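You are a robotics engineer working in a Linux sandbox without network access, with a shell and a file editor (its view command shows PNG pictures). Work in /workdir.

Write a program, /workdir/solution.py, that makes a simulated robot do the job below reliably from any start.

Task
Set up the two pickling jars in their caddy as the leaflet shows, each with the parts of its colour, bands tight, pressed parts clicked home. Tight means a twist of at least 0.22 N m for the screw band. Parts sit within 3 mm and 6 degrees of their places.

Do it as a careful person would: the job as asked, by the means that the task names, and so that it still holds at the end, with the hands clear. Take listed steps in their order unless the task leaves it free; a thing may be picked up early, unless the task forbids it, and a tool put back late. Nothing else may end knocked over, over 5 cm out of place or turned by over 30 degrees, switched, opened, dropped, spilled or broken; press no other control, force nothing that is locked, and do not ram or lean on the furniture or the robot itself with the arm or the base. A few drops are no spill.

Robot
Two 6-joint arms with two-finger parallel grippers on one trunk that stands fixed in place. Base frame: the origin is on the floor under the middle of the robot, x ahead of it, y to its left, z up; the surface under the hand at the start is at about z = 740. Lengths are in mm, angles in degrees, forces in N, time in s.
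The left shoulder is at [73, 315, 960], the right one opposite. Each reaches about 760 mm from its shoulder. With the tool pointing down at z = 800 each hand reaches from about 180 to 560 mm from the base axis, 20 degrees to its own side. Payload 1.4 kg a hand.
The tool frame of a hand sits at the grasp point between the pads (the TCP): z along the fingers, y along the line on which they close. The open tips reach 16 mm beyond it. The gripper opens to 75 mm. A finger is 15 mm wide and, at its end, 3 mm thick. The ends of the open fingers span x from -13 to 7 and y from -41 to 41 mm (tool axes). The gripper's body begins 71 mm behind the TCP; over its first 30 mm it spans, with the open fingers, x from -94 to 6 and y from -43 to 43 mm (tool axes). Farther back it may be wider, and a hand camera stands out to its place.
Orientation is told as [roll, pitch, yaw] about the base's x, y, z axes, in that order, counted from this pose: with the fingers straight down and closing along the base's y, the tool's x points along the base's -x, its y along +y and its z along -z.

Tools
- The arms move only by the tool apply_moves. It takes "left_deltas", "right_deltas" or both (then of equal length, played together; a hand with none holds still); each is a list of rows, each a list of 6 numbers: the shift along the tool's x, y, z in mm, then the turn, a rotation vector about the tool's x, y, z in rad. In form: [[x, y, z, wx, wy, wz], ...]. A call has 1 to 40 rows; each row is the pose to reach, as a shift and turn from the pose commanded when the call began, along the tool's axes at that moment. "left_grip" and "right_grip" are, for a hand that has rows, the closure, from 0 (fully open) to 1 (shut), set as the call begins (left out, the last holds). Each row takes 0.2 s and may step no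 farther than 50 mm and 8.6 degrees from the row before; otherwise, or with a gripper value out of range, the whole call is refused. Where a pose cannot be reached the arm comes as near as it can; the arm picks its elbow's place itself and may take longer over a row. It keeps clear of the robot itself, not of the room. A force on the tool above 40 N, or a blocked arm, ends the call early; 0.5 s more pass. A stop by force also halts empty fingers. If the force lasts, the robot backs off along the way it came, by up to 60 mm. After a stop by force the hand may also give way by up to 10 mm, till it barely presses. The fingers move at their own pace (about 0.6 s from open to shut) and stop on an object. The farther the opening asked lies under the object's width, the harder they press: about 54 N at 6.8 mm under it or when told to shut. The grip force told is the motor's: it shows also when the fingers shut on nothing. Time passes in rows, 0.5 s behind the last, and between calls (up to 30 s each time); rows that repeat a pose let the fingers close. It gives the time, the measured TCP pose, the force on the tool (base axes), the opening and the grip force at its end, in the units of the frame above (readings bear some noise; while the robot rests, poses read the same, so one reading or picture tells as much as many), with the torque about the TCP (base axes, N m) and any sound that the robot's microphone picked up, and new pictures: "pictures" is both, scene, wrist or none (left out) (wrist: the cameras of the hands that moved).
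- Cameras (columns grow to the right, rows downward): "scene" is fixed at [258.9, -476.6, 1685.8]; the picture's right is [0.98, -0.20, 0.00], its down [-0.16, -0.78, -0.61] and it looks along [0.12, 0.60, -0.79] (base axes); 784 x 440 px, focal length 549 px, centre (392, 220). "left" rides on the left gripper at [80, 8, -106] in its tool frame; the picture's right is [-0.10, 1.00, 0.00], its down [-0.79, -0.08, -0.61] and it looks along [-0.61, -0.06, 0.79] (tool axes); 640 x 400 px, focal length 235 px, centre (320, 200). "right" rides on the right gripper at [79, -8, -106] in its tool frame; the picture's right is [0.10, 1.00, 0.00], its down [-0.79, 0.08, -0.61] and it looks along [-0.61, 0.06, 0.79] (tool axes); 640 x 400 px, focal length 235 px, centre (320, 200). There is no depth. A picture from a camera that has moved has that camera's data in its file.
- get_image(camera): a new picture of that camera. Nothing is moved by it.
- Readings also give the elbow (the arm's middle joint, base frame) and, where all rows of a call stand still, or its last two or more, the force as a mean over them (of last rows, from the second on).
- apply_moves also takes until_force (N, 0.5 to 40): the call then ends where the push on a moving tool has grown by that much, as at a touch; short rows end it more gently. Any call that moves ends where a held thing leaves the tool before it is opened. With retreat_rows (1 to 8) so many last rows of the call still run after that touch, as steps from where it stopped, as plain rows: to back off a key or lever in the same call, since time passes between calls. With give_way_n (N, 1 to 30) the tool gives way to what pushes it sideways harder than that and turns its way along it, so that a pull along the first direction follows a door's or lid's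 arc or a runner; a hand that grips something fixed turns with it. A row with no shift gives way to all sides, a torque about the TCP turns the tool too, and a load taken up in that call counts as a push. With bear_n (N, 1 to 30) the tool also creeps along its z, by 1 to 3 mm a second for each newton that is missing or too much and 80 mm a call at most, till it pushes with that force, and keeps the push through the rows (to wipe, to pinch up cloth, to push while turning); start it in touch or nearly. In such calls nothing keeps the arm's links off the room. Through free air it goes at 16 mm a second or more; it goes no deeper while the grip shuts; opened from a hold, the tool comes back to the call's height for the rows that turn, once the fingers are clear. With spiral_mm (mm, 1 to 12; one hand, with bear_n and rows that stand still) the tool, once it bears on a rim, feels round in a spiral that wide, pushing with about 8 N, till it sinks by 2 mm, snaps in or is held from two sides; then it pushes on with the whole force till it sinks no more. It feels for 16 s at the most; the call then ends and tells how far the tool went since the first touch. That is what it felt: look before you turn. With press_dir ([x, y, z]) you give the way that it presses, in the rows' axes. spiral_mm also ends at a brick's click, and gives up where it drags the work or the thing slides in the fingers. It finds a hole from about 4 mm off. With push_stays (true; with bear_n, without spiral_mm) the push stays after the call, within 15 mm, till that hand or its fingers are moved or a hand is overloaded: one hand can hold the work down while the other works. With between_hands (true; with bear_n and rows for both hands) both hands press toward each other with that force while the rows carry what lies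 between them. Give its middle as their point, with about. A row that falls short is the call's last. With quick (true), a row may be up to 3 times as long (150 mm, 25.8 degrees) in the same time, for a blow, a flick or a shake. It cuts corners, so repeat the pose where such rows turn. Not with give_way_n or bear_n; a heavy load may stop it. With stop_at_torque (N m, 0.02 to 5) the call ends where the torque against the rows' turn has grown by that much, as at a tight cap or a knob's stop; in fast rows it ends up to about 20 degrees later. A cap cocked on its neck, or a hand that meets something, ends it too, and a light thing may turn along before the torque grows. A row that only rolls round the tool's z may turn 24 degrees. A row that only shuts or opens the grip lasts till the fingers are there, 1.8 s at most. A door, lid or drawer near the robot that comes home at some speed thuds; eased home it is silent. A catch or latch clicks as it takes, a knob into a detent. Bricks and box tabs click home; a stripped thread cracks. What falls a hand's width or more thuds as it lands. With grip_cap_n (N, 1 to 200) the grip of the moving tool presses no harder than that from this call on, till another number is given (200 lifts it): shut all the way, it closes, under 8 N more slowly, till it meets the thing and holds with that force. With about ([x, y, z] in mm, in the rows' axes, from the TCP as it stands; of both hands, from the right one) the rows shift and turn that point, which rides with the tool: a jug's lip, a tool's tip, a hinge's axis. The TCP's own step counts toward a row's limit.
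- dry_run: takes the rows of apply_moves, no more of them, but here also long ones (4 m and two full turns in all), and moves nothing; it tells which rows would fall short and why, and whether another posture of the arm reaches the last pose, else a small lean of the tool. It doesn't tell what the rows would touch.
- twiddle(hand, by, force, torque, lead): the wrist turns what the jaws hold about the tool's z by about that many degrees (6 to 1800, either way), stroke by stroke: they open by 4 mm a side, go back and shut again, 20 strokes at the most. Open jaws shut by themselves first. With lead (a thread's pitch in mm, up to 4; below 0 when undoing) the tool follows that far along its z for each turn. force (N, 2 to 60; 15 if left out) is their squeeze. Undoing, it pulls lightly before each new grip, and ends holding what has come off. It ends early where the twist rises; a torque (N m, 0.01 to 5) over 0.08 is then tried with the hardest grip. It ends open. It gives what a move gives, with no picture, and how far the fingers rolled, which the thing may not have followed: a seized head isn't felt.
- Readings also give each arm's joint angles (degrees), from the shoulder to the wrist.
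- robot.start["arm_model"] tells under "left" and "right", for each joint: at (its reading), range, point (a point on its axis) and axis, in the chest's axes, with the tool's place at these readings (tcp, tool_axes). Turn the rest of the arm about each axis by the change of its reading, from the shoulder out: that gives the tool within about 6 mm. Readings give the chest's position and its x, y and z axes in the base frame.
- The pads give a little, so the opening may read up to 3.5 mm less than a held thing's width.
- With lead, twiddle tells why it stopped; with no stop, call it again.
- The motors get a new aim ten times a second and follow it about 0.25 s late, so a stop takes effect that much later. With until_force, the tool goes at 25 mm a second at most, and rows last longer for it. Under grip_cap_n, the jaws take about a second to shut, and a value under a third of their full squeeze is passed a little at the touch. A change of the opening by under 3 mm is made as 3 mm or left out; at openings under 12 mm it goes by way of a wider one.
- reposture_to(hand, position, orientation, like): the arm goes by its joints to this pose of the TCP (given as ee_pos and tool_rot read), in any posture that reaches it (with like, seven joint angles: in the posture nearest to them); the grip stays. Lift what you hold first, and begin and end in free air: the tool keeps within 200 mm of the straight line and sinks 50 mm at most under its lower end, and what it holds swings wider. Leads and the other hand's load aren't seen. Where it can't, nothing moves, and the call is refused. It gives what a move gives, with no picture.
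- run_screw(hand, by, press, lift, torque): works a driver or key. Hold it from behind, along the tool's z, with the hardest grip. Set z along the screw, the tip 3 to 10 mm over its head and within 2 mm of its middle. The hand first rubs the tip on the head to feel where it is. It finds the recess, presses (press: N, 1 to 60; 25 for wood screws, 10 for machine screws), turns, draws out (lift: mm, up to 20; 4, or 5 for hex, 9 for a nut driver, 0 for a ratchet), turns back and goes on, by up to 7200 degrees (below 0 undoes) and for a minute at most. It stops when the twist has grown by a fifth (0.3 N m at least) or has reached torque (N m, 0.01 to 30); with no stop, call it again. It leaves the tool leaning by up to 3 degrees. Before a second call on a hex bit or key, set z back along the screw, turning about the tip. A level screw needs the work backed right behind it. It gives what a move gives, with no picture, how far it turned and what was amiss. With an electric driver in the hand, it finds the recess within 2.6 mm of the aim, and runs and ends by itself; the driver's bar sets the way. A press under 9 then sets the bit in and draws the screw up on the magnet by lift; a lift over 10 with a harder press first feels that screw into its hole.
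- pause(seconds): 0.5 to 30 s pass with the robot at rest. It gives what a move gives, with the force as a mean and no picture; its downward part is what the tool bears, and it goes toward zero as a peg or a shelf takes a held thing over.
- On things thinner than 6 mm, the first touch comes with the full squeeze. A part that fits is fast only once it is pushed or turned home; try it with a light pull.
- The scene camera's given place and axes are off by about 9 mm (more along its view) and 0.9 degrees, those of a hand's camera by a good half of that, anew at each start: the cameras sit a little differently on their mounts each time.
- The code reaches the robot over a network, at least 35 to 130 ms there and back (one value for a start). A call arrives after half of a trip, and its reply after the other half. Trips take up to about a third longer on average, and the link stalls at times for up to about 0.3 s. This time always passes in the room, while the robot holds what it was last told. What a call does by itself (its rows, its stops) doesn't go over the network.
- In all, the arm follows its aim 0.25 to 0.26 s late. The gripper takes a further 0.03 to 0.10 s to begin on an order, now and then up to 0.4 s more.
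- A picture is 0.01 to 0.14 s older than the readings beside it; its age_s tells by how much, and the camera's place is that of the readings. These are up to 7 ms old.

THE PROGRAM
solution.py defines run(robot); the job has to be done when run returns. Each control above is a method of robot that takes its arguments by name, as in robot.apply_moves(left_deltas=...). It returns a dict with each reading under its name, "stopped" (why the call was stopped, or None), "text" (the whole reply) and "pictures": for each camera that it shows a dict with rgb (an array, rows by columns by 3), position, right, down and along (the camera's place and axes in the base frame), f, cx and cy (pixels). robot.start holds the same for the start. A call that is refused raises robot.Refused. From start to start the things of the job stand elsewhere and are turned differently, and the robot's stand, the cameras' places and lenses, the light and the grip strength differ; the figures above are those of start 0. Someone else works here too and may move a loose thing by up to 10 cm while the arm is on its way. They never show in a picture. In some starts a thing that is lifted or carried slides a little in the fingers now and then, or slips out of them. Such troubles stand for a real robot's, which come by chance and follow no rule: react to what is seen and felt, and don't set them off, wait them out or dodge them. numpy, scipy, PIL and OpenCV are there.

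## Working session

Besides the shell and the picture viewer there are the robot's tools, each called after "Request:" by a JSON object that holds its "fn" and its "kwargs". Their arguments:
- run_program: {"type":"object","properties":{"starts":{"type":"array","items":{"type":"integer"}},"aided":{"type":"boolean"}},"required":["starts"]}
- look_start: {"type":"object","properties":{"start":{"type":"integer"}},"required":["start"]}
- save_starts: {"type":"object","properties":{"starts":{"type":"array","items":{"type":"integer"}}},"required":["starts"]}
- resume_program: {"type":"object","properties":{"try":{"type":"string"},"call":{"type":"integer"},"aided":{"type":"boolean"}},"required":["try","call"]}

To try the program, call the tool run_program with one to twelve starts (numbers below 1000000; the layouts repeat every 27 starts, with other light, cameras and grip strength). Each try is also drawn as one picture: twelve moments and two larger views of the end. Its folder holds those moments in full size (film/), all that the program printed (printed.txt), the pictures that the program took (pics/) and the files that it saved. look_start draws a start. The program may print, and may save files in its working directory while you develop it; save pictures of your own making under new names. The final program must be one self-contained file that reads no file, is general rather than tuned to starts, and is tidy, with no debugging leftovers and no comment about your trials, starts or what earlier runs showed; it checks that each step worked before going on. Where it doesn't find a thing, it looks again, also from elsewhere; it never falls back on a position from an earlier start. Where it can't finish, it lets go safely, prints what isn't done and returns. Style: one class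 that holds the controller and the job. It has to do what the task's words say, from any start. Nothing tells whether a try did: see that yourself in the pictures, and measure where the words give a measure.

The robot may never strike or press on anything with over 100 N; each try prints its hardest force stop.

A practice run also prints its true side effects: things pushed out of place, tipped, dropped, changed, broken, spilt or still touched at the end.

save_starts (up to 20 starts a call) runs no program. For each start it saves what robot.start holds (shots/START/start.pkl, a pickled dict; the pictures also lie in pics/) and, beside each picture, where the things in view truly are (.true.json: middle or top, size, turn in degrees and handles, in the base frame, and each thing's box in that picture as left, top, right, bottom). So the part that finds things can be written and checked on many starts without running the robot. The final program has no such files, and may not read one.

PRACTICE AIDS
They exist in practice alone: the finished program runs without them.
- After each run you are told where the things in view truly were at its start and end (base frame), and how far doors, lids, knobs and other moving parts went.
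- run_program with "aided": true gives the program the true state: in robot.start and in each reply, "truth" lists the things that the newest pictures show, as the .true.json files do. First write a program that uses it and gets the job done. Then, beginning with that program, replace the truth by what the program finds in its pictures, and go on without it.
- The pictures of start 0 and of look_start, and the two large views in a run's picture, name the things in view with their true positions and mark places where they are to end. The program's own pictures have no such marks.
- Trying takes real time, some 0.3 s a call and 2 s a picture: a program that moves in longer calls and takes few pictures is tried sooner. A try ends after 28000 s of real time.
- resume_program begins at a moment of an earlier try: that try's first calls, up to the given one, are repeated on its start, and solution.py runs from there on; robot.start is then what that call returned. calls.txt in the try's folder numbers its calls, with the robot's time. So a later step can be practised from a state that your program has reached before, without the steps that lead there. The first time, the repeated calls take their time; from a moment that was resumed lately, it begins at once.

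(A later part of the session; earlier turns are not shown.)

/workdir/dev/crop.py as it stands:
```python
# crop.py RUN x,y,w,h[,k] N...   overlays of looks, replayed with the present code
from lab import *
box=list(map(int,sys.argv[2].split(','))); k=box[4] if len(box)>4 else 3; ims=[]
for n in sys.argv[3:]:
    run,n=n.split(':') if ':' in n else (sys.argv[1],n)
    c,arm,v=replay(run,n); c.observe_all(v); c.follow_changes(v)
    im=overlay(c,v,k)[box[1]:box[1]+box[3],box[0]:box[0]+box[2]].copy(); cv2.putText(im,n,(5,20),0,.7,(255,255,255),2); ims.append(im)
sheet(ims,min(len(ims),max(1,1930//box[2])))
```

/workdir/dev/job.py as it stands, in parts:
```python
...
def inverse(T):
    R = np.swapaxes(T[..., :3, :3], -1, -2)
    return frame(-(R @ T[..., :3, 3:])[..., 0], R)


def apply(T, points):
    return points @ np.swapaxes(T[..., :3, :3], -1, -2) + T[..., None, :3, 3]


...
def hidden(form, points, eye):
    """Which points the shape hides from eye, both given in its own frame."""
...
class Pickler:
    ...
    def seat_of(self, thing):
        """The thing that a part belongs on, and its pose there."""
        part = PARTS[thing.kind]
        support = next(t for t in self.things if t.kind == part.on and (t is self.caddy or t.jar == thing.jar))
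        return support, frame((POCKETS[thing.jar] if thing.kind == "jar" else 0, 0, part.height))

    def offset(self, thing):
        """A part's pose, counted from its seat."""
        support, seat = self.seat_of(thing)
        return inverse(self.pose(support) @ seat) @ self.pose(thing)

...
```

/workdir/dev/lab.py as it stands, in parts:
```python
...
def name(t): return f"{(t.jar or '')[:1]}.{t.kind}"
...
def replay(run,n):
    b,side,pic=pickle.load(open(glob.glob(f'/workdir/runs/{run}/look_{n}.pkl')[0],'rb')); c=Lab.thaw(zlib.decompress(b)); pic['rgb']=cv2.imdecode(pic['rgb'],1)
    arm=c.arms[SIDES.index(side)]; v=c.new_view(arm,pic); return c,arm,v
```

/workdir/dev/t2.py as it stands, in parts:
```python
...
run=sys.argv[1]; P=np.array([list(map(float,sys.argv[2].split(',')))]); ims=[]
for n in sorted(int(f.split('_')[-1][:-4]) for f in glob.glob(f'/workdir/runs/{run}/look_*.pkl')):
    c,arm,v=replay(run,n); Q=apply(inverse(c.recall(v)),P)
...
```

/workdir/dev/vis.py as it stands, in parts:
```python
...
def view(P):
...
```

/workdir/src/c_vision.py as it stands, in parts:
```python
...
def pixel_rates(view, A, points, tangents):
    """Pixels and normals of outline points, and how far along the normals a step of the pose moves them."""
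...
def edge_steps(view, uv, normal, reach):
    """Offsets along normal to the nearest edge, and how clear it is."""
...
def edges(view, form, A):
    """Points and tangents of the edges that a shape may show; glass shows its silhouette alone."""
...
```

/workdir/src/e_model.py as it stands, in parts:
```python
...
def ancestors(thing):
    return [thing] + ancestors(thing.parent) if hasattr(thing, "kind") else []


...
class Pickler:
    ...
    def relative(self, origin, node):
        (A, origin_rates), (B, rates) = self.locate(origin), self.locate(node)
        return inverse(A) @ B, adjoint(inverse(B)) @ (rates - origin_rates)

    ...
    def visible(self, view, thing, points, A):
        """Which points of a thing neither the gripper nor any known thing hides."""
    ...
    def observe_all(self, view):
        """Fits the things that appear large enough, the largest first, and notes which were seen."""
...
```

View /workdir/v/a.png

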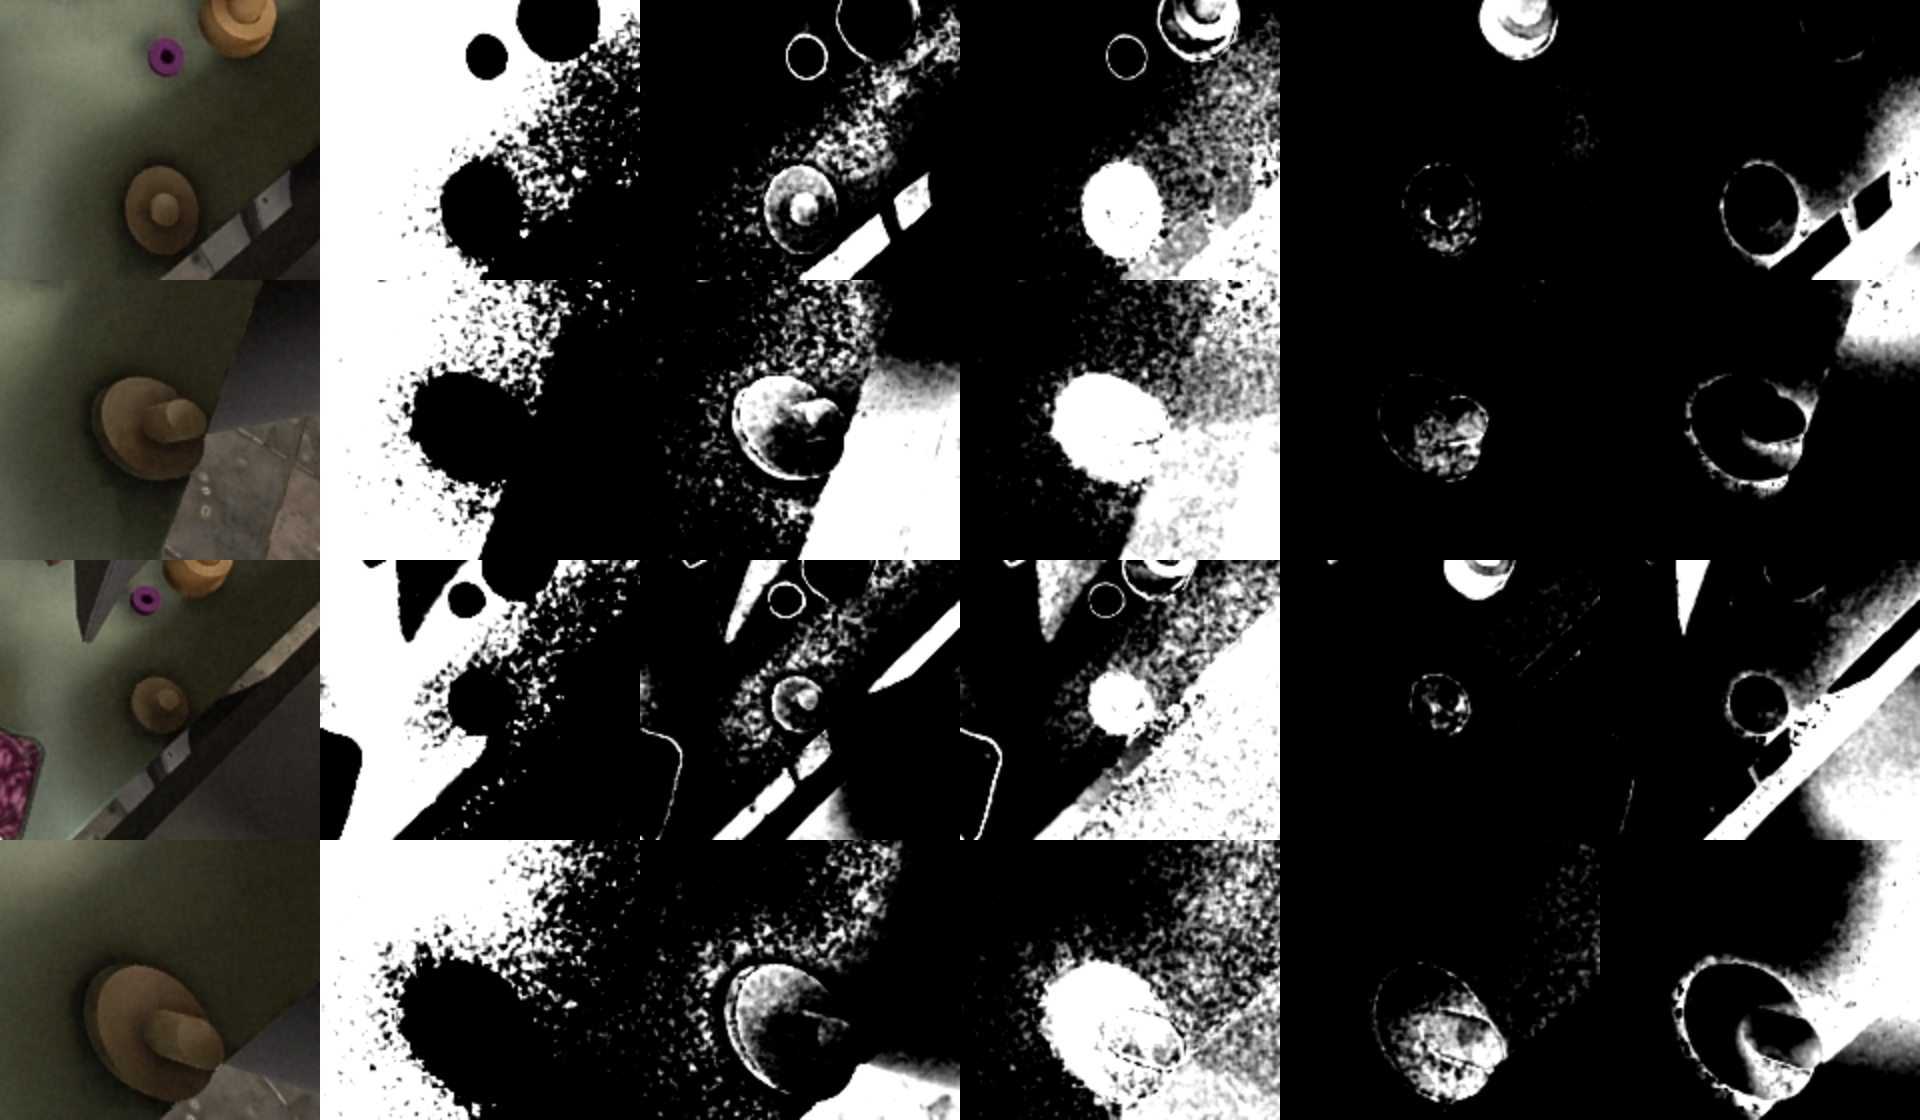

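```bash
cd /workdir/dev; cat > t4.py <<'E'
from lab import *
def through(c,view,thing):
    marks=[]
    for other in ancestors(c.seat_of(thing)[0])+[t for t in c.things if t.done and t.jar==thing.jar and t.kind=='band']:
        if other is thing: continue
        B=c.relative(view.arm.camera,other)[0]
        pts,tan=edges(view,other.form,B)
        thing.known=False; seen=c.visible(view,other,pts,B); thing.known=True
        pts,tan=pts[seen],tan[seen]
        C=inverse(thing.fitted.A)@B
        if not len(pts): continue
        h=hidden(thing.form,apply(C,pts),inverse(thing.fitted.A)[:3,3])
        if h.any():
            uv,normal,_=pixel_rates(view,B,pts[h],tan[h]); o,cl=edge_steps(view,uv,normal,1.5); marks+=list(cl*(abs(o)<.8))
    return len(marks),np.mean(marks) if marks else 0
for spec in sys.argv[1:]:
    run,a,b=spec.split(':')
    for n in sorted(int(f.split('_')[-1][:-4]) for f in glob.glob(f'/workdir/runs/{run}/look_*.pkl')):
        if int(a)<=n<=int(b):
            c,arm,v=replay(run,n); c.observe_all(v)
            for t in c.things:
                if t.kind in PARTS and t.known and not t.done and t.parent is not None and t.parent is not c.holder and t.seen is not None and t.fitted:
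                    k,m=through(c,v,t)
                    if k>5: print(run[-2:],n,name(t),'held' if t.parent in c.arms else 'seat',t.seen,t.fitted.count,f'own {t.fitted.support:.2f} through {m:.2f} ({k})',c.offset(t)[:3,3].round())
E
python t4.py 028_start34:390:480 028_start29:545:630 028_start29:715:770 > /tmp/a.txt & python t4.py 028_start28:380:774 > /tmp/b.txt; wait; cat /tmp/a.txt /tmp/b.txt
```

```text
34 399 p.grommet held True 84 own 0.73 through 0.12 (27) [-1.  0. 10.]
34 410 p.grommet held True 84 own 0.76 through 0.17 (26) [-1. -1. 11.]
34 419 p.grommet held True 84 own 0.75 through 0.09 (26) [-0. -0. 10.]
34 428 p.grommet held True 84 own 0.80 through 0.18 (23) [-0. -0. 12.]
34 440 p.grommet seat True 59 own 0.48 through 0.64 (41) [-8. -5. -2.]
34 443 p.grommet seat True 68 own 0.43 through 0.59 (38) [-10.  -7.   0.]
34 446 p.grommet seat False 75 own 0.31 through 0.68 (44) [-10.  -7.   0.]
34 456 p.grommet seat False 64 own 0.24 through 0.72 (42) [-11. -19.  12.]
34 459 p.grommet seat True 66 own 0.47 through 0.73 (37) [-12.  -7.   4.]
34 462 p.grommet seat True 77 own 0.37 through 0.65 (43) [-14.  -6.   0.]
34 472 p.grommet seat False 64 own 0.24 through 0.79 (42) [-14.  -6.   0.]
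34 475 p.grommet seat True 68 own 0.41 through 0.60 (41) [ -4. -12.   4.]
34 478 p.grommet seat False 79 own 0.31 through 0.64 (45) [ -4. -12.   4.]
29 548 p.airlock held True 203 own 0.41 through 0.21 (135) [-3.  1. 32.]
29 551 p.airlock held True 202 own 0.43 through 0.20 (138) [ 0. -0. 17.]
29 562 p.airlock held True 199 own 0.47 through 0.28 (109) [-9.  2. 12.]
29 567 p.airlock held True 197 own 0.52 through 0.41 (108) [-8.  2. 10.]
29 572 p.airlock held True 186 own 0.54 through 0.59 (99) [-9.  2. 13.]
29 577 p.airlock held True 191 own 0.61 through 0.60 (100) [-9.  3. 12.]
29 582 p.airlock held True 203 own 0.56 through 0.62 (104) [-9.  3. 10.]
29 585 p.airlock held True 172 own 0.39 through 0.58 (107) [-8.  3.  7.]
29 588 p.airlock held True 147 own 0.38 through 0.55 (81) [-8.  2.  5.]
29 593 p.airlock held True 113 own 0.40 through 0.60 (34) [-6.  1. -1.]
29 600 p.airlock seat True 174 own 0.48 through 0.50 (95) [-12.   5.   7.]
29 603 p.airlock seat False 189 own 0.29 through 0.57 (108) [-12.   5.   7.]
29 607 p.airlock seat True 172 own 0.46 through 0.55 (94) [-13.   5.   8.]
29 610 p.airlock seat False 189 own 0.31 through 0.57 (114) [-13.   5.   8.]
29 614 p.airlock seat False 190 own 0.35 through 0.55 (106) [-4. -4.  4.]
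29 617 p.airlock seat False 204 own 0.25 through 0.51 (113) [-1.  3. -1.]
29 621 p.airlock seat True 174 own 0.39 through 0.59 (89) [ 2.  6. -2.]
29 625 p.airlock seat True 196 own 0.46 through 0.59 (111) [ 9. -3. 11.]
29 717 p.airlock seat False 143 own 0.34 through 0.64 (79) [-3.  3. -5.]
29 717 o.airlock held True 207 own 0.59 through 0.15 (141) [-3. -6. 30.]
29 720 p.airlock seat False 142 own 0.33 through 0.66 (80) [-3.  3. -5.]
29 720 o.airlock held True 207 own 0.50 through 0.24 (149) [ 0. -1. 17.]
29 726 p.airlock seat True 143 own 0.37 through 0.58 (70) [ 3.  3. -8.]
29 726 o.airlock held True 209 own 0.51 through 0.21 (110) [-5. -7. 10.]
29 731 p.airlock seat False 141 own 0.34 through 0.63 (72) [ 3.  3. -8.]
29 731 o.airlock held True 208 own 0.46 through 0.45 (107) [-6. -8.  9.]
29 736 p.airlock seat True 142 own 0.36 through 0.61 (75) [ 3.  3. -8.]
29 736 o.airlock held False 208 own 0.39 through 0.60 (99) [-1. -0.  4.]
29 741 p.airlock seat False 140 own 0.31 through 0.62 (73) [ 3.  3. -8.]
29 741 o.airlock held True 207 own 0.50 through 0.25 (134) [2. 2. 7.]
29 753 p.airlock seat False 140 own 0.34 through 0.53 (63) [ 3.  3. -8.]
29 753 o.airlock seat True 163 own 0.73 through 0.63 (90) [-3. -3. 14.]
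29 757 p.airlock seat False 157 own 0.27 through 0.60 (84) [ 3.  3. -8.]
29 757 o.airlock seat False 174 own 0.22 through 0.66 (105) [-3. -3. 14.]
29 761 o.airlock seat True 189 own 0.38 through 0.74 (118) [-6. 14.  7.]
29 767 p.airlock seat True 69 own 0.41 through 0.68 (41) [  3.   3. -11.]
29 767 o.airlock seat True 171 own 0.43 through 0.60 (33) [-3. 21.  1.]
28 395 p.grommet held True 93 own 0.67 through 0.21 (30) [ 1.  1. 11.]
28 410 p.grommet seat True 67 own 0.76 through 0.14 (60) [ 0. -0. -1.]
28 433 o.grommet held True 92 own 0.71 through 0.11 (30) [-1.  1. 10.]
28 436 o.grommet held True 92 own 0.73 through 0.03 (31) [ 0. -1. 10.]
28 455 o.grommet seat True 73 own 0.77 through 0.09 (54) [1. 0. 0.]
28 458 o.grommet seat True 67 own 0.76 through 0.14 (61) [1. 0. 0.]
28 460 o.grommet seat True 73 own 0.75 through 0.14 (66) [1. 0. 0.]
28 472 o.grommet seat True 73 own 0.70 through 0.08 (64) [ 0.  0. -0.]
28 487 p.airlock held True 213 own 0.70 through 0.28 (161) [-0.  3. 36.]
28 491 p.airlock held True 213 own 0.78 through 0.17 (151) [ 0. -0. 19.]
28 499 p.airlock held True 212 own 0.74 through 0.16 (139) [-0. -0.  5.]
28 508 p.airlock seat True 179 own 0.83 through 0.25 (115) [ 0. -0.  0.]
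28 583 o.airlock seat True 227 own 0.64 through 0.31 (30) [ 1. -0.  2.]
28 586 o.airlock seat True 188 own 0.69 through 0.05 (86) [ 0. -0.  2.]
28 589 o.airlock seat True 200 own 0.79 through 0.08 (83) [-0. -0.  2.]
28 604 o.airlock seat True 173 own 0.71 through 0.07 (86) [-1. -0.  0.]
28 628 p.bell held True 98 own 0.61 through 0.15 (6) [ 1.  0. 38.]
28 631 p.bell held True 99 own 0.65 through 0.17 (6) [ 1. -0. 38.]
28 636 p.bell held True 96 own 0.70 through 0.06 (43) [-0. -0. 11.]
28 640 p.bell seat True 84 own 0.69 through 0.01 (45) [-0. -1. -0.]
28 655 o.bell held True 87 own 0.64 through 0.00 (8) [ 1. -1. 51.]
28 661 o.bell held True 85 own 0.67 through 0.00 (20) [-2.  1. 35.]
28 664 o.bell held True 87 own 0.64 through 0.00 (13) [-0.  0. 37.]
28 669 o.bell held True 85 own 0.65 through 0.07 (31) [-0. -0. 12.]
28 673 o.bell seat True 78 own 0.82 through 0.03 (50) [-0. -0. -0.]
28 688 p.cap held True 133 own 0.66 through 0.03 (9) [ 3.  1. 28.]
28 694 p.cap held True 133 own 0.64 through 0.10 (29) [-0.  0. 14.]
28 707 p.cap seat True 122 own 0.70 through 0.06 (42) [0. 0. 1.]
28 723 o.cap held True 121 own 0.66 through 0.00 (13) [ 4.  2. 27.]
28 729 o.cap held True 121 own 0.65 through 0.01 (27) [ 1.  0. 15.]
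28 742 o.cap seat True 112 own 0.72 through 0.02 (41) [0. 0. 0.]
28 755 .tamper held True 171 own 0.66 through 0.06 (39) [  65. -155.   41.]
28 757 .tamper held True 171 own 0.68 through 0.03 (8) [-1.  2. 43.]
28 763 .tamper held True 171 own 0.69 through 0.04 (12) [ 0.  0. 26.]
28 772 .tamper seat True 111 own 0.72 through 0.15 (21) [ 0. -1.  1.]
```

```bash
cd /workdir/dev; python crop.py 028_start29 720,330,480,480,3 715 717 720 726 731 736 741 753
```

```text
(no output)
```

View /workdir/v/a.png

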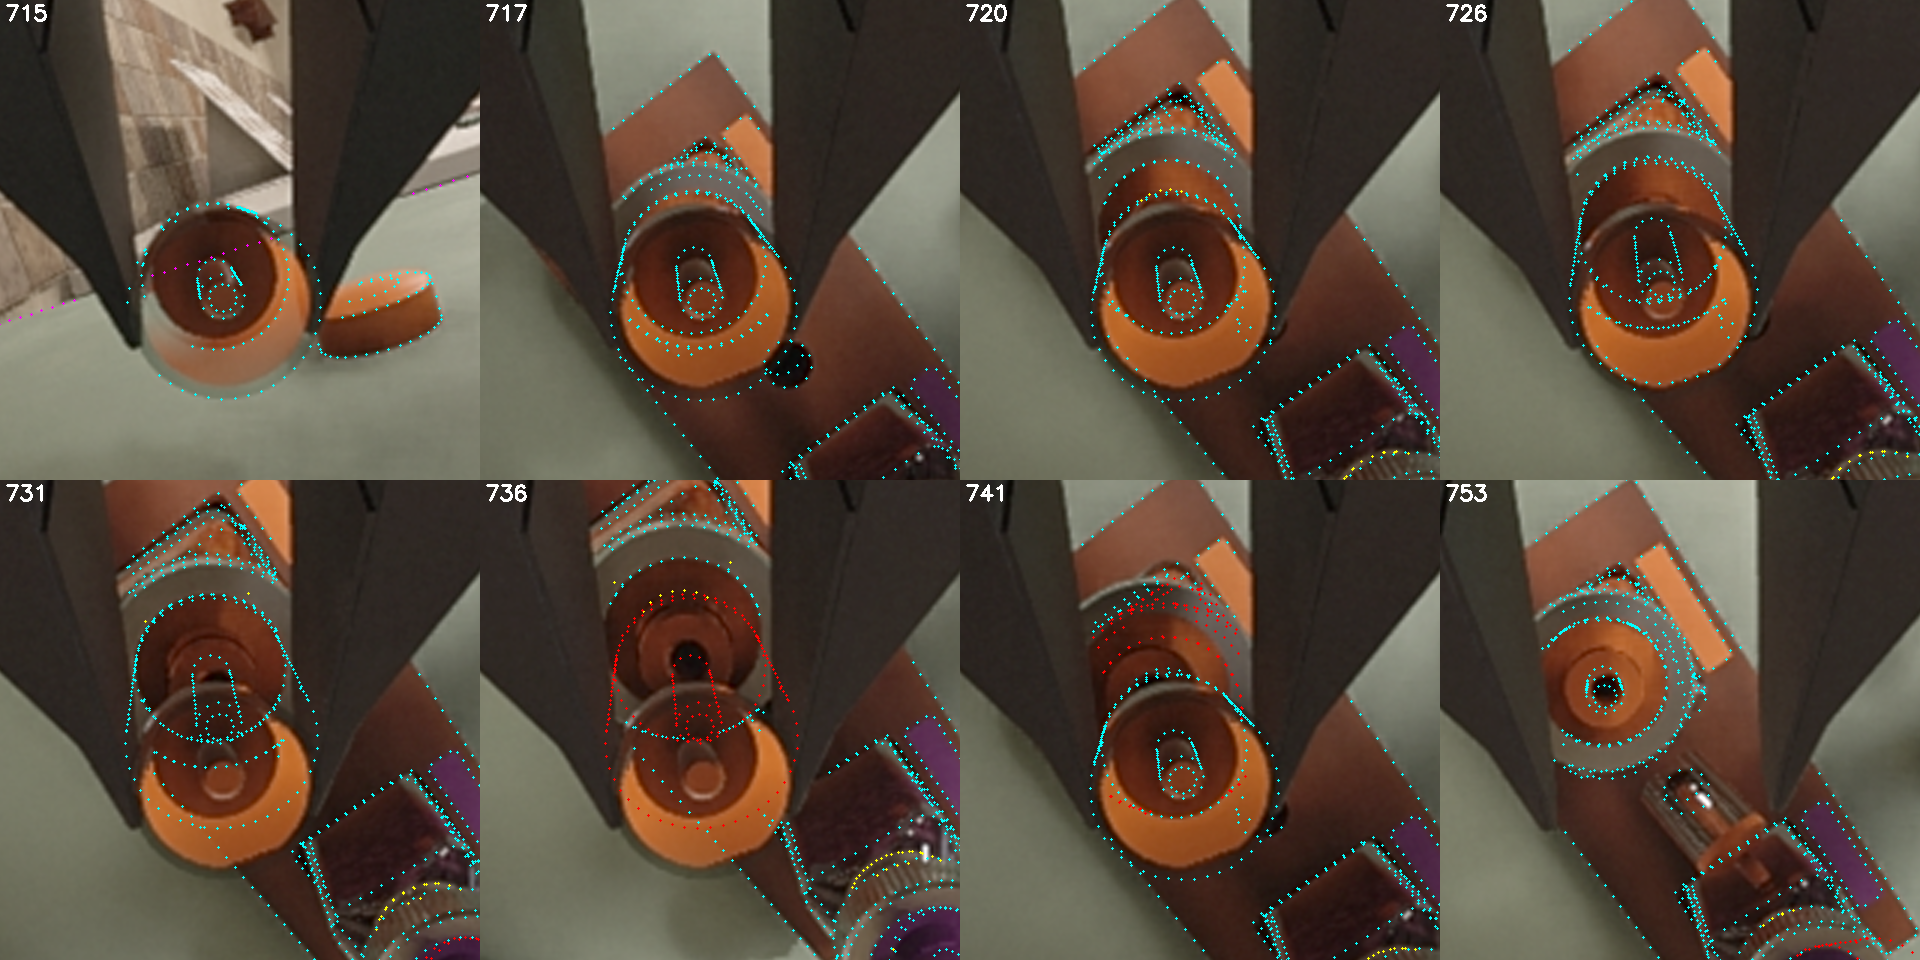

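```bash
cd /workdir; for r in 28 32 33 35 46; do echo "## $r"; awk '/^== /{k=$2} k ~ /airlock/' runs/028_start$r/log.txt | grep -E '^ +(bear|insert|press|plan.*held)|heard|MISHAP|look.* off' | sed -E 's/ Mz [-0-9.]+//; s/ F \[.*//; s/\[ *[-0-9. ]+\] yaw/yaw/g; s/look ([0-9]+):.*(.\.airlock!?\([^)]*\)) off/look \1 \2 off/' | cut -c1-90 | head -34; done
```

```text
## 28
 plan p.airlock left cost 6.8 held -> seat yaw 85 lean 50 (0.0s)
   look 487 p.airlock(213,0.33,0.70) off [-0.1  2.6 36. ] tilt 0.8
   look 491 p.airlock(213,0.36,0.78) off [ 0.3 -0.5 18.7] tilt 0.1
  bear [492-494] 3 off [-0.   2.   6.9] tilt 0.9
   look 499 p.airlock(212,0.39,0.74) off [-0.2 -0.2  5.3] tilt 0.1
  insert [484-499] off [-0.2 -0.2  5.3] tilt 0.1
   [503] heard: snap
  press [499-504] off [-0.5  0.5  1.4] tilt 0.5
 plan o.airlock right cost 7.5 held -> RELAY yaw 28 lean -5 (4.7s)
  bear [529-531] 1 
 plan o.airlock right cost 1.8 held -> seat yaw 25 lean -70 (0.0s)
   look 551 o.airlock(253,0.59,0.69) off [-3.   0.6 28.1] tilt 0.9
   look 554 o.airlock(253,0.57,0.69) off [ 0.2  1.1 18.2] tilt 0.1
   look 556 o.airlock(252,0.58,0.69) off [-0.3 -0.5 18. ] tilt 0.1
  bear [557-559] 3 off [ 1.  -0.8  9.1] tilt 0.5
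   look 564 o.airlock(208,0.48,0.70) off [ 0.9 -0.3  5.7] tilt 0.2
   look 569 o.airlock(208,0.49,0.68) off [ 0.9 -0.2  5.7] tilt 0.2
   look 574 o.airlock(198,0.52,0.72) off [ 0.9 -0.2  5.8] tilt 0.3
   look 579 o.airlock(208,0.50,0.69) off [ 0.9 -0.1  6. ] tilt 0.3
  insert [549-579] off [ 0.9 -0.1  6. ] tilt 0.3
   [599] heard: snap
  press [595-600] off [-0.3 -0.6  0.4] tilt 0.6
## 32
 plan p.airlock left cost 1.5 held -> seat yaw -36 lean -64 (0.0s)
   look 513 p.airlock(225,0.56,0.65) off [ 2.  -5.9 29.3] tilt 1.2
   look 520 p.airlock(223,0.55,0.63) off [ 1.4 -0.5 17.2] tilt 0.1
   look 525 p.airlock(223,0.56,0.66) off [-2.  -0.4 16.2] tilt 0.4
   look 529 p.airlock(223,0.56,0.65) off [ 0.6  0.2 17.9] tilt 0.1
  bear [530-532] 3 off [ 1.9  2.3 13.4] tilt 0.7
  bear [532-534] 6 off [ 1.  -4.1  4.9] tilt 0.9
   look 537 p.airlock(188,0.47,0.68) off [0.1 0.3 5.8] tilt 0.1
  insert [511-537] off [0.1 0.3 5.8] tilt 0.1
   [555] heard: snap
  press [551-556] off [-0.7 -0.5  0.8] tilt 0.1
 plan o.airlock right cost 3.4 held -> seat yaw 39 lean -75 (0.0s)
   look 576 o.airlock(254,0.59,0.70) off [-0.9 -0.9 29. ] tilt 0.7
   look 581 o.airlock(247,0.57,0.75) off [-0.1 -0.3 17.1] tilt 0.0
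  bear [582-584] 3 off [0.2 0.1 1.7] tilt 0.9
   look 588 o.airlock(200,0.52,0.74) off [3.4 1.2 5.1] tilt 2.5
   look 591 o.airlock(204,0.50,0.74) off [1.1 0.4 5.8] tilt 0.1
   look 594 o.airlock(204,0.52,0.70) off [1.  0.1 5.9] tilt 0.2
   look 599 o.airlock(202,0.51,0.72) off [0.8 0.2 6. ] tilt 0.4
  insert [573-599] off [0.8 0.2 6. ] tilt 0.4
   [617] heard: snap
  press [613-618] off [-0.6  0.3  0.2] tilt 0.4
## 33
 plan p.airlock left cost 8.1 held -> RELAY yaw -32 lean -10 (4.6s)
  bear [524-526] 1 
 plan p.airlock right cost 1.6 held -> seat yaw -4 lean -66 (0.0s)
   look 548 p.airlock(244,0.58,0.66) off [-2.3 -3.4 30.8] tilt 0.9
   look 552 p.airlock(244,0.55,0.67) off [-0.3  0.2 17.7] tilt 0.2
  bear [553-555] 3 off [-0.  -1.9  6.4] tilt 0.1
   look 558 p.airlock(207,0.56,0.64) off [0.3 0.1 6.1] tilt 0.1
  insert [545-558] off [0.3 0.1 6.1] tilt 0.1
   [578] heard: snap
  press [573-579] off [ 0.2 -1.   0.2] tilt 0.2
 plan o.airlock right cost 2.5 held -> seat yaw -4 lean -70 (0.0s)
   look 598 o.airlock(246,0.55,0.70) off [ 0.8 -1.8 34. ] tilt 0.2
   look 605 o.airlock(243,0.54,0.74) off [ 1.4 -1.3 20.1] tilt 0.4
   look 609 o.airlock(239,0.56,0.73) off [-0.1 -0.4 17.7] tilt 0.1
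   look 615 o.airlock(201,0.47,0.72) off [ 1.7 -0.5  7. ] tilt 0.3
   look 619 o.airlock(196,0.46,0.69) off [ 0.4 -0.   5. ] tilt 0.3
  insert [595-619] off [ 0.4 -0.   5. ] tilt 0.3
   [639] heard: snap
  press [635-640] off [ 0.1 -0.1  0. ] tilt 0.1
## 35
 plan o.airlock right cost 3.0 held -> seat yaw 40 lean -85 (0.0s)
   look 662 o.airlock(258,0.75,0.67) off [-10.1   1.9  26.4] tilt 1.3
   look 671 o.airlock(256,0.69,0.69) off [-0.9  0.8 20.4] tilt 0.2
   look 675 o.airlock(254,0.70,0.69) off [-1.2  1.  17.7] tilt 0.1
   look 680 o.airlock(247,0.65,0.66) off [-1.2  0.3 16.8] tilt 0.2
   look 684 o.airlock(253,0.67,0.65) off [-0.5 -0.2 18.4] tilt 0.2
  bear [685-687] 3 off [-1.1  1.4 14.7] tilt 0.9
  bear [687-689] 6 off [-3.1  4.2 15.3] tilt 1.6
   look 696 o.airlock(253,0.68,0.71) off [ 0.4  1.  22.4] tilt 0.6
   look 701 o.airlock(253,0.69,0.68) off [-0.7  1.2 19.9] tilt 0.3
   look 706 o.airlock(253,0.70,0.67) off [-0.4  0.2 17.8] tilt 0.2
  bear [707-709] 3 off [-0.8  0.7 14.6] tilt 0.7
  bear [709-711] 6 off [-1.9  1.2 15.8] tilt 1.3
   look 717 o.airlock(253,0.65,0.66) off [-0.   0.4 21. ] tilt 0.5
  bear [718-720] 3 off [-1.2  1.4 14.4] tilt 1.0
  bear [720-722] 6 off [-2.2  1.2 15.7] tilt 1.5
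   look 729 o.airlock(253,0.70,0.67) off [ 0.2  1.9 22. ] tilt 0.5
   look 733 o.airlock(253,0.67,0.68) off [ 0.   0.5 19.6] tilt 0.1
  bear [734-736] 3 off [-0.7  0.5 14.9] tilt 0.5
  bear [736-738] 6 off [-1.4  0.9 15.6] tilt 0.7
MISHAP [738] o.airlock: it doesn't go in ['g', 'insert']
 plan o.airlock right cost 3.6 held -> seat yaw 71 lean -84 (0.0s)
   look 744 o.airlock(253,0.95,0.73) off [-0.6  1.4 39.4] tilt 1.2
   look 749 o.airlock(254,0.92,0.70) off [ 0.8  0.3 19.2] tilt 0.2
  bear [750-752] 3 off [ 0.1  0.3 13.4] tilt 0.9
  bear [752-754] 6 off [-3.7 -1.7  4.8] tilt 1.1
   look 759 o.airlock(195,0.85,0.68) off [-0.6 -0.4  4. ] tilt 0.2
  insert [742-759] off [-0.6 -0.4  4. ] tilt 0.2
   [782] heard: snap
  press [777-783] off [-0.  -0.4 -0.2] tilt 1.4
 plan p.airlock left cost 9.0 held -> RELAY yaw -89 lean 9 (3.8s)
  bear [813-815] 1 
 plan p.airlock right cost 3.5 held -> seat yaw 44 lean -91 (0.0s)
   look 837 p.airlock(279,0.51,0.60) off [-4.  -4.  28.6] tilt 0.9
## 46
 plan p.airlock left cost 6.1 held -> seat yaw -149 lean 51 (0.0s)
   look 563 p.airlock(196,0.27,0.71) off [ 0.1 -1.2 34.1] tilt 0.7
   look 569 p.airlock(196,0.26,0.75) off [ 1.3 -0.1 17.1] tilt 0.3
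   look 571 p.airlock(196,0.24,0.76) off [-0.2  0.  16.5] tilt 0.4
  bear [572-574] 3 off [ 0.3 -1.3  8.9] tilt 0.6
   look 577 p.airlock(197,0.28,0.76) off [-0.   0.2  6.2] tilt 0.2
  insert [560-577] off [-0.   0.2  6.2] tilt 0.2
   [581] heard: snap
  press [577-582] off [ 0.4 -0.8  1.4] tilt 0.9
 plan o.airlock right cost 1.4 held -> seat yaw 60 lean -54 (0.0s)
   look 604 o.airlock(248,0.71,0.62) off [-1.2 -2.4 31.8] tilt 0.3
   look 607 o.airlock(247,0.72,0.67) off [-0.1  0.6 17.2] tilt 0.3
   look 610 o.airlock(212,0.60,0.67) off [0.1 0.1 4.9] tilt 0.3
  insert [601-610] off [0.1 0.1 4.9] tilt 0.3
   [615] heard: snap
  press [610-616] off [-0.1 -0.6  0.8] tilt 0.7
```

```bash
cd /workdir; grep -B8 -A22 -m1 'left the tool' runs/028_start46/log.txt | cut -c1-180; for r in 6 25; do echo "### $r"; grep -B5 -A3 -m1 'left the tool' runs/024_start$r/log.txt | cut -c1-180; done; for r in 28 32 33 35 46; do echo "## $r"; grep -E 'DONE' runs/028_start$r/log.txt | grep -E 'bell|weight|jar|tamper' | cut -c6-50 | tr '\n' ';'; echo; done
```

```text
survey missing [] table [-211.9   777.37  928.48  576.71] p.jar[491.  97.] o.jar[ 479. -170.] p.weight[283. 213.] o.weight[ 525. -294.] p.lid[ 569. -125.] o.lid[ 593. -518.] p.band
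== p.jar at call 28 t 61.3 real 99890
 plan p.jar left cost 3.1 [491. 101. 848.] yaw -96 lean -25 -> seat [441. -28. 858.] yaw 3 lean -25 (0.1s)
   look 31:
   look 34: p.jar(269,0.79,0.58)
  close_on [34-40]  F [ 0.1 -0.2  0.3] Mz 0.02 w 49.4
   [41] stopped in row 5 (left hand): the held thing left the tool; the commanded pose is now the measured one
MISHAP [41] p.jar: stopped in row 5 (left hand): the held thing left the tool; the commanded pose is now the measured one ['lift', 'glide', 'glide', 'follow', 'send']
  recover [41-46]  F [-0.2  0.   0. ] Mz 0.0 w 60.2
== p.jar at call 46 t 104.1 real 99910
  inspect [495.  95. 740.]
   look 48: FOUND p.jar [486.  98. 740.]
  inspect [486.  98. 791.]
   look 50:
  inspect [486.  98. 791.]
   look 53: o.jar!(22,1.00,0.14)
IDENTIFIED [53] p.jar [488.  98. 791.] tilt 0.0 yaw -159.0
  inspect [488.  98. 789.]
   look 55:
  inspect [489. 101. 789.]
   look 60:
 plan p.jar left cost 3.6 [487. 102. 848.] yaw -77 lean -30 -> seat [441. -30. 858.] yaw 18 lean -30 (0.1s)
   look 65:
   look 68: p.jar(264,0.95,0.54)
  close_on [68-74]  F [-0.6 -0.  -0. ] Mz -0.01 w 48.2
   look 76: p.jar(259,0.97,0.52)
 plan p.jar left cost 1.7 held -> seat [440. -30. 855.] yaw 18 lean -29 (0.0s)
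   look 79: p.jar(260,0.92,0.56) off [ 1.9  6.  45.2] tilt 1.3
   look 85: p.jar(272,0.90,0.56) off [-1.2  0.6 29.5] tilt 0.3
### 6
   look 439: o.lid(90,1.00,0.41) o.band(207,0.95,0.90)
   look 441: o.jar(133,0.50,0.49) o.lid!(102,0.59,0.32) o.band(206,0.88,0.95)
  close_on [441-445] off [-0.1 -1.8 -0.5] tilt 0.4 F [ 2.2  0.7 -0.2] Mz -0.03 w 57.2
   look 447: o.jar(131,0.56,0.50) o.lid!(138,0.59,0.21) o.band(258,0.76,0.82) off [-0.6 -1.8 17.2] tilt 0.4
 plan o.band right cost 4.2 held -> seat [ 514. -149.  859.] yaw 12 lean -10 (0.0s)
   [448] stopped in row 14 (right hand): the held thing left the tool; the commanded pose is now the measured one
MISHAP [448] o.band: stopped in row 14 (right hand): the held thing left the tool; the commanded pose is now the measured one ['g', 'insert', 'travel', 'follow', 'send']
  recover [448-452]  F [-2.5  0.1 -0.5] Mz 0.03 w 75.0
== o.band at call 452 t 753.5 real 71864
### 25
== p.lid at call 221 t 321.0 real 71264
 plan p.lid left cost 4.5 [440. -14. 765.] yaw -30 lean -40 -> seat [606.  23. 872.] yaw -20 lean -40 (0.1s)
   look 225: p.lid(178,1.00,0.77) p.grommet(98,1.00,0.83)
   look 228: p.lid(196,0.97,0.67) p.grommet(118,0.99,0.79)
  close_on [228-231]  F [0.  0.  1.8] Mz -0.01 w 22.2
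   [232] stopped in row 5 (left hand): the held thing left the tool; the commanded pose is now the measured one
MISHAP [232] p.lid: stopped in row 5 (left hand): the held thing left the tool; the commanded pose is now the measured one ['lift', 'glide', 'glide', 'follow', 'send']
  recover [232-236]  F [-0.4 -0.1 -0.4] Mz -0.02 w 74.8
== p.lid at call 236 t 350.2 real 71284
## 28
 p.jar [-0.5 -0.6  0.9] tilt 0.6 [ 4.  -3.2  ; o.jar [-0.8 -0.9 -0. ] tilt 0.3 [ 4. -4.  0.; p.weight [0.4 0.6 0.3] tilt 0.1 ; o.weight [-0.2 -0.3  1.3] tilt 0.4 ; p.bell [-0.5 -1.  -0.4] tilt 0.4 ; o.bell [-0.2 -0.  -0. ] tilt 0.2 ; .tamper [ 0.  -1.   0.9] tilt 0.6 ;
## 32
 p.jar [-0.7  0.3  1.1] tilt 0.5 [ 4.   0.  -; o.jar [ 1.3 -0.3 -0.9] tilt 0.6 [ 4.  0. -4.; p.weight [0.6 0.1 0.2] tilt 0.2 ; o.weight [-0.8  0.6  0.4] tilt 0.1 ; p.bell [ 0.2 -0.8  0. ] tilt 0.4 ; o.bell [-0.5  0.1 -0.4] tilt 0.1 ; .tamper [ 0.9 -0.9  0.8] tilt 0.5 ;
## 33
 p.jar [ 0.6 -1.  -0.4] tilt 1.1 [ 0. -4. -4.; o.jar [0.6 1.2 0.8] tilt 0.4 [ 0. -1. -4. -2; p.weight [ 0.3 -0.3  1. ] tilt 0.3 ; o.weight [0.2 0.6 0.8] tilt 0.1 ; p.bell [-1.2  0.1 -0.7] tilt 0.4 ; o.bell [-0.7 -0.9  0. ] tilt 0.2 ; .tamper [0.2 1.4 1. ] tilt 0.4 ;
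## 35
 o.jar [ 1. -1.  0.] tilt 1.1 [ 1.8  0.  -3. ; p.jar [-0.4 -1.6  1.3] tilt 0.1 [ 4.  0.  0.; o.weight [-0.4 -0.9  0.8] tilt 0.4 ; p.weight [-0.6 -0.6  0.8] tilt 0.2 ; o.bell [ 0.9 -1.3  0.3] tilt 0.2 ; p.bell [-0.2  1.1 -0.2] tilt 0.4 ; .tamper [-0.8 -0.4  0.4] tilt 0.3 ;
## 46
 p.jar [-0.4  0.1  0.1] tilt 0.7 [ 0. -4. -3.; o.jar [0.7 0.3 1.9] tilt 0.6 [ 4. -4. -4.  0; p.weight [1.4 0.2 0.8] tilt 0.2 ; o.weight [0.3 0.2 0.9] tilt 0.5 ; p.bell [-0.9 -0.4 -0.4] tilt 0.4 ; o.bell [-1.4 -0.1  0.1] tilt 0.1 ; .tamper [-0.1  0.5  0.3] tilt 0.4 ;
```

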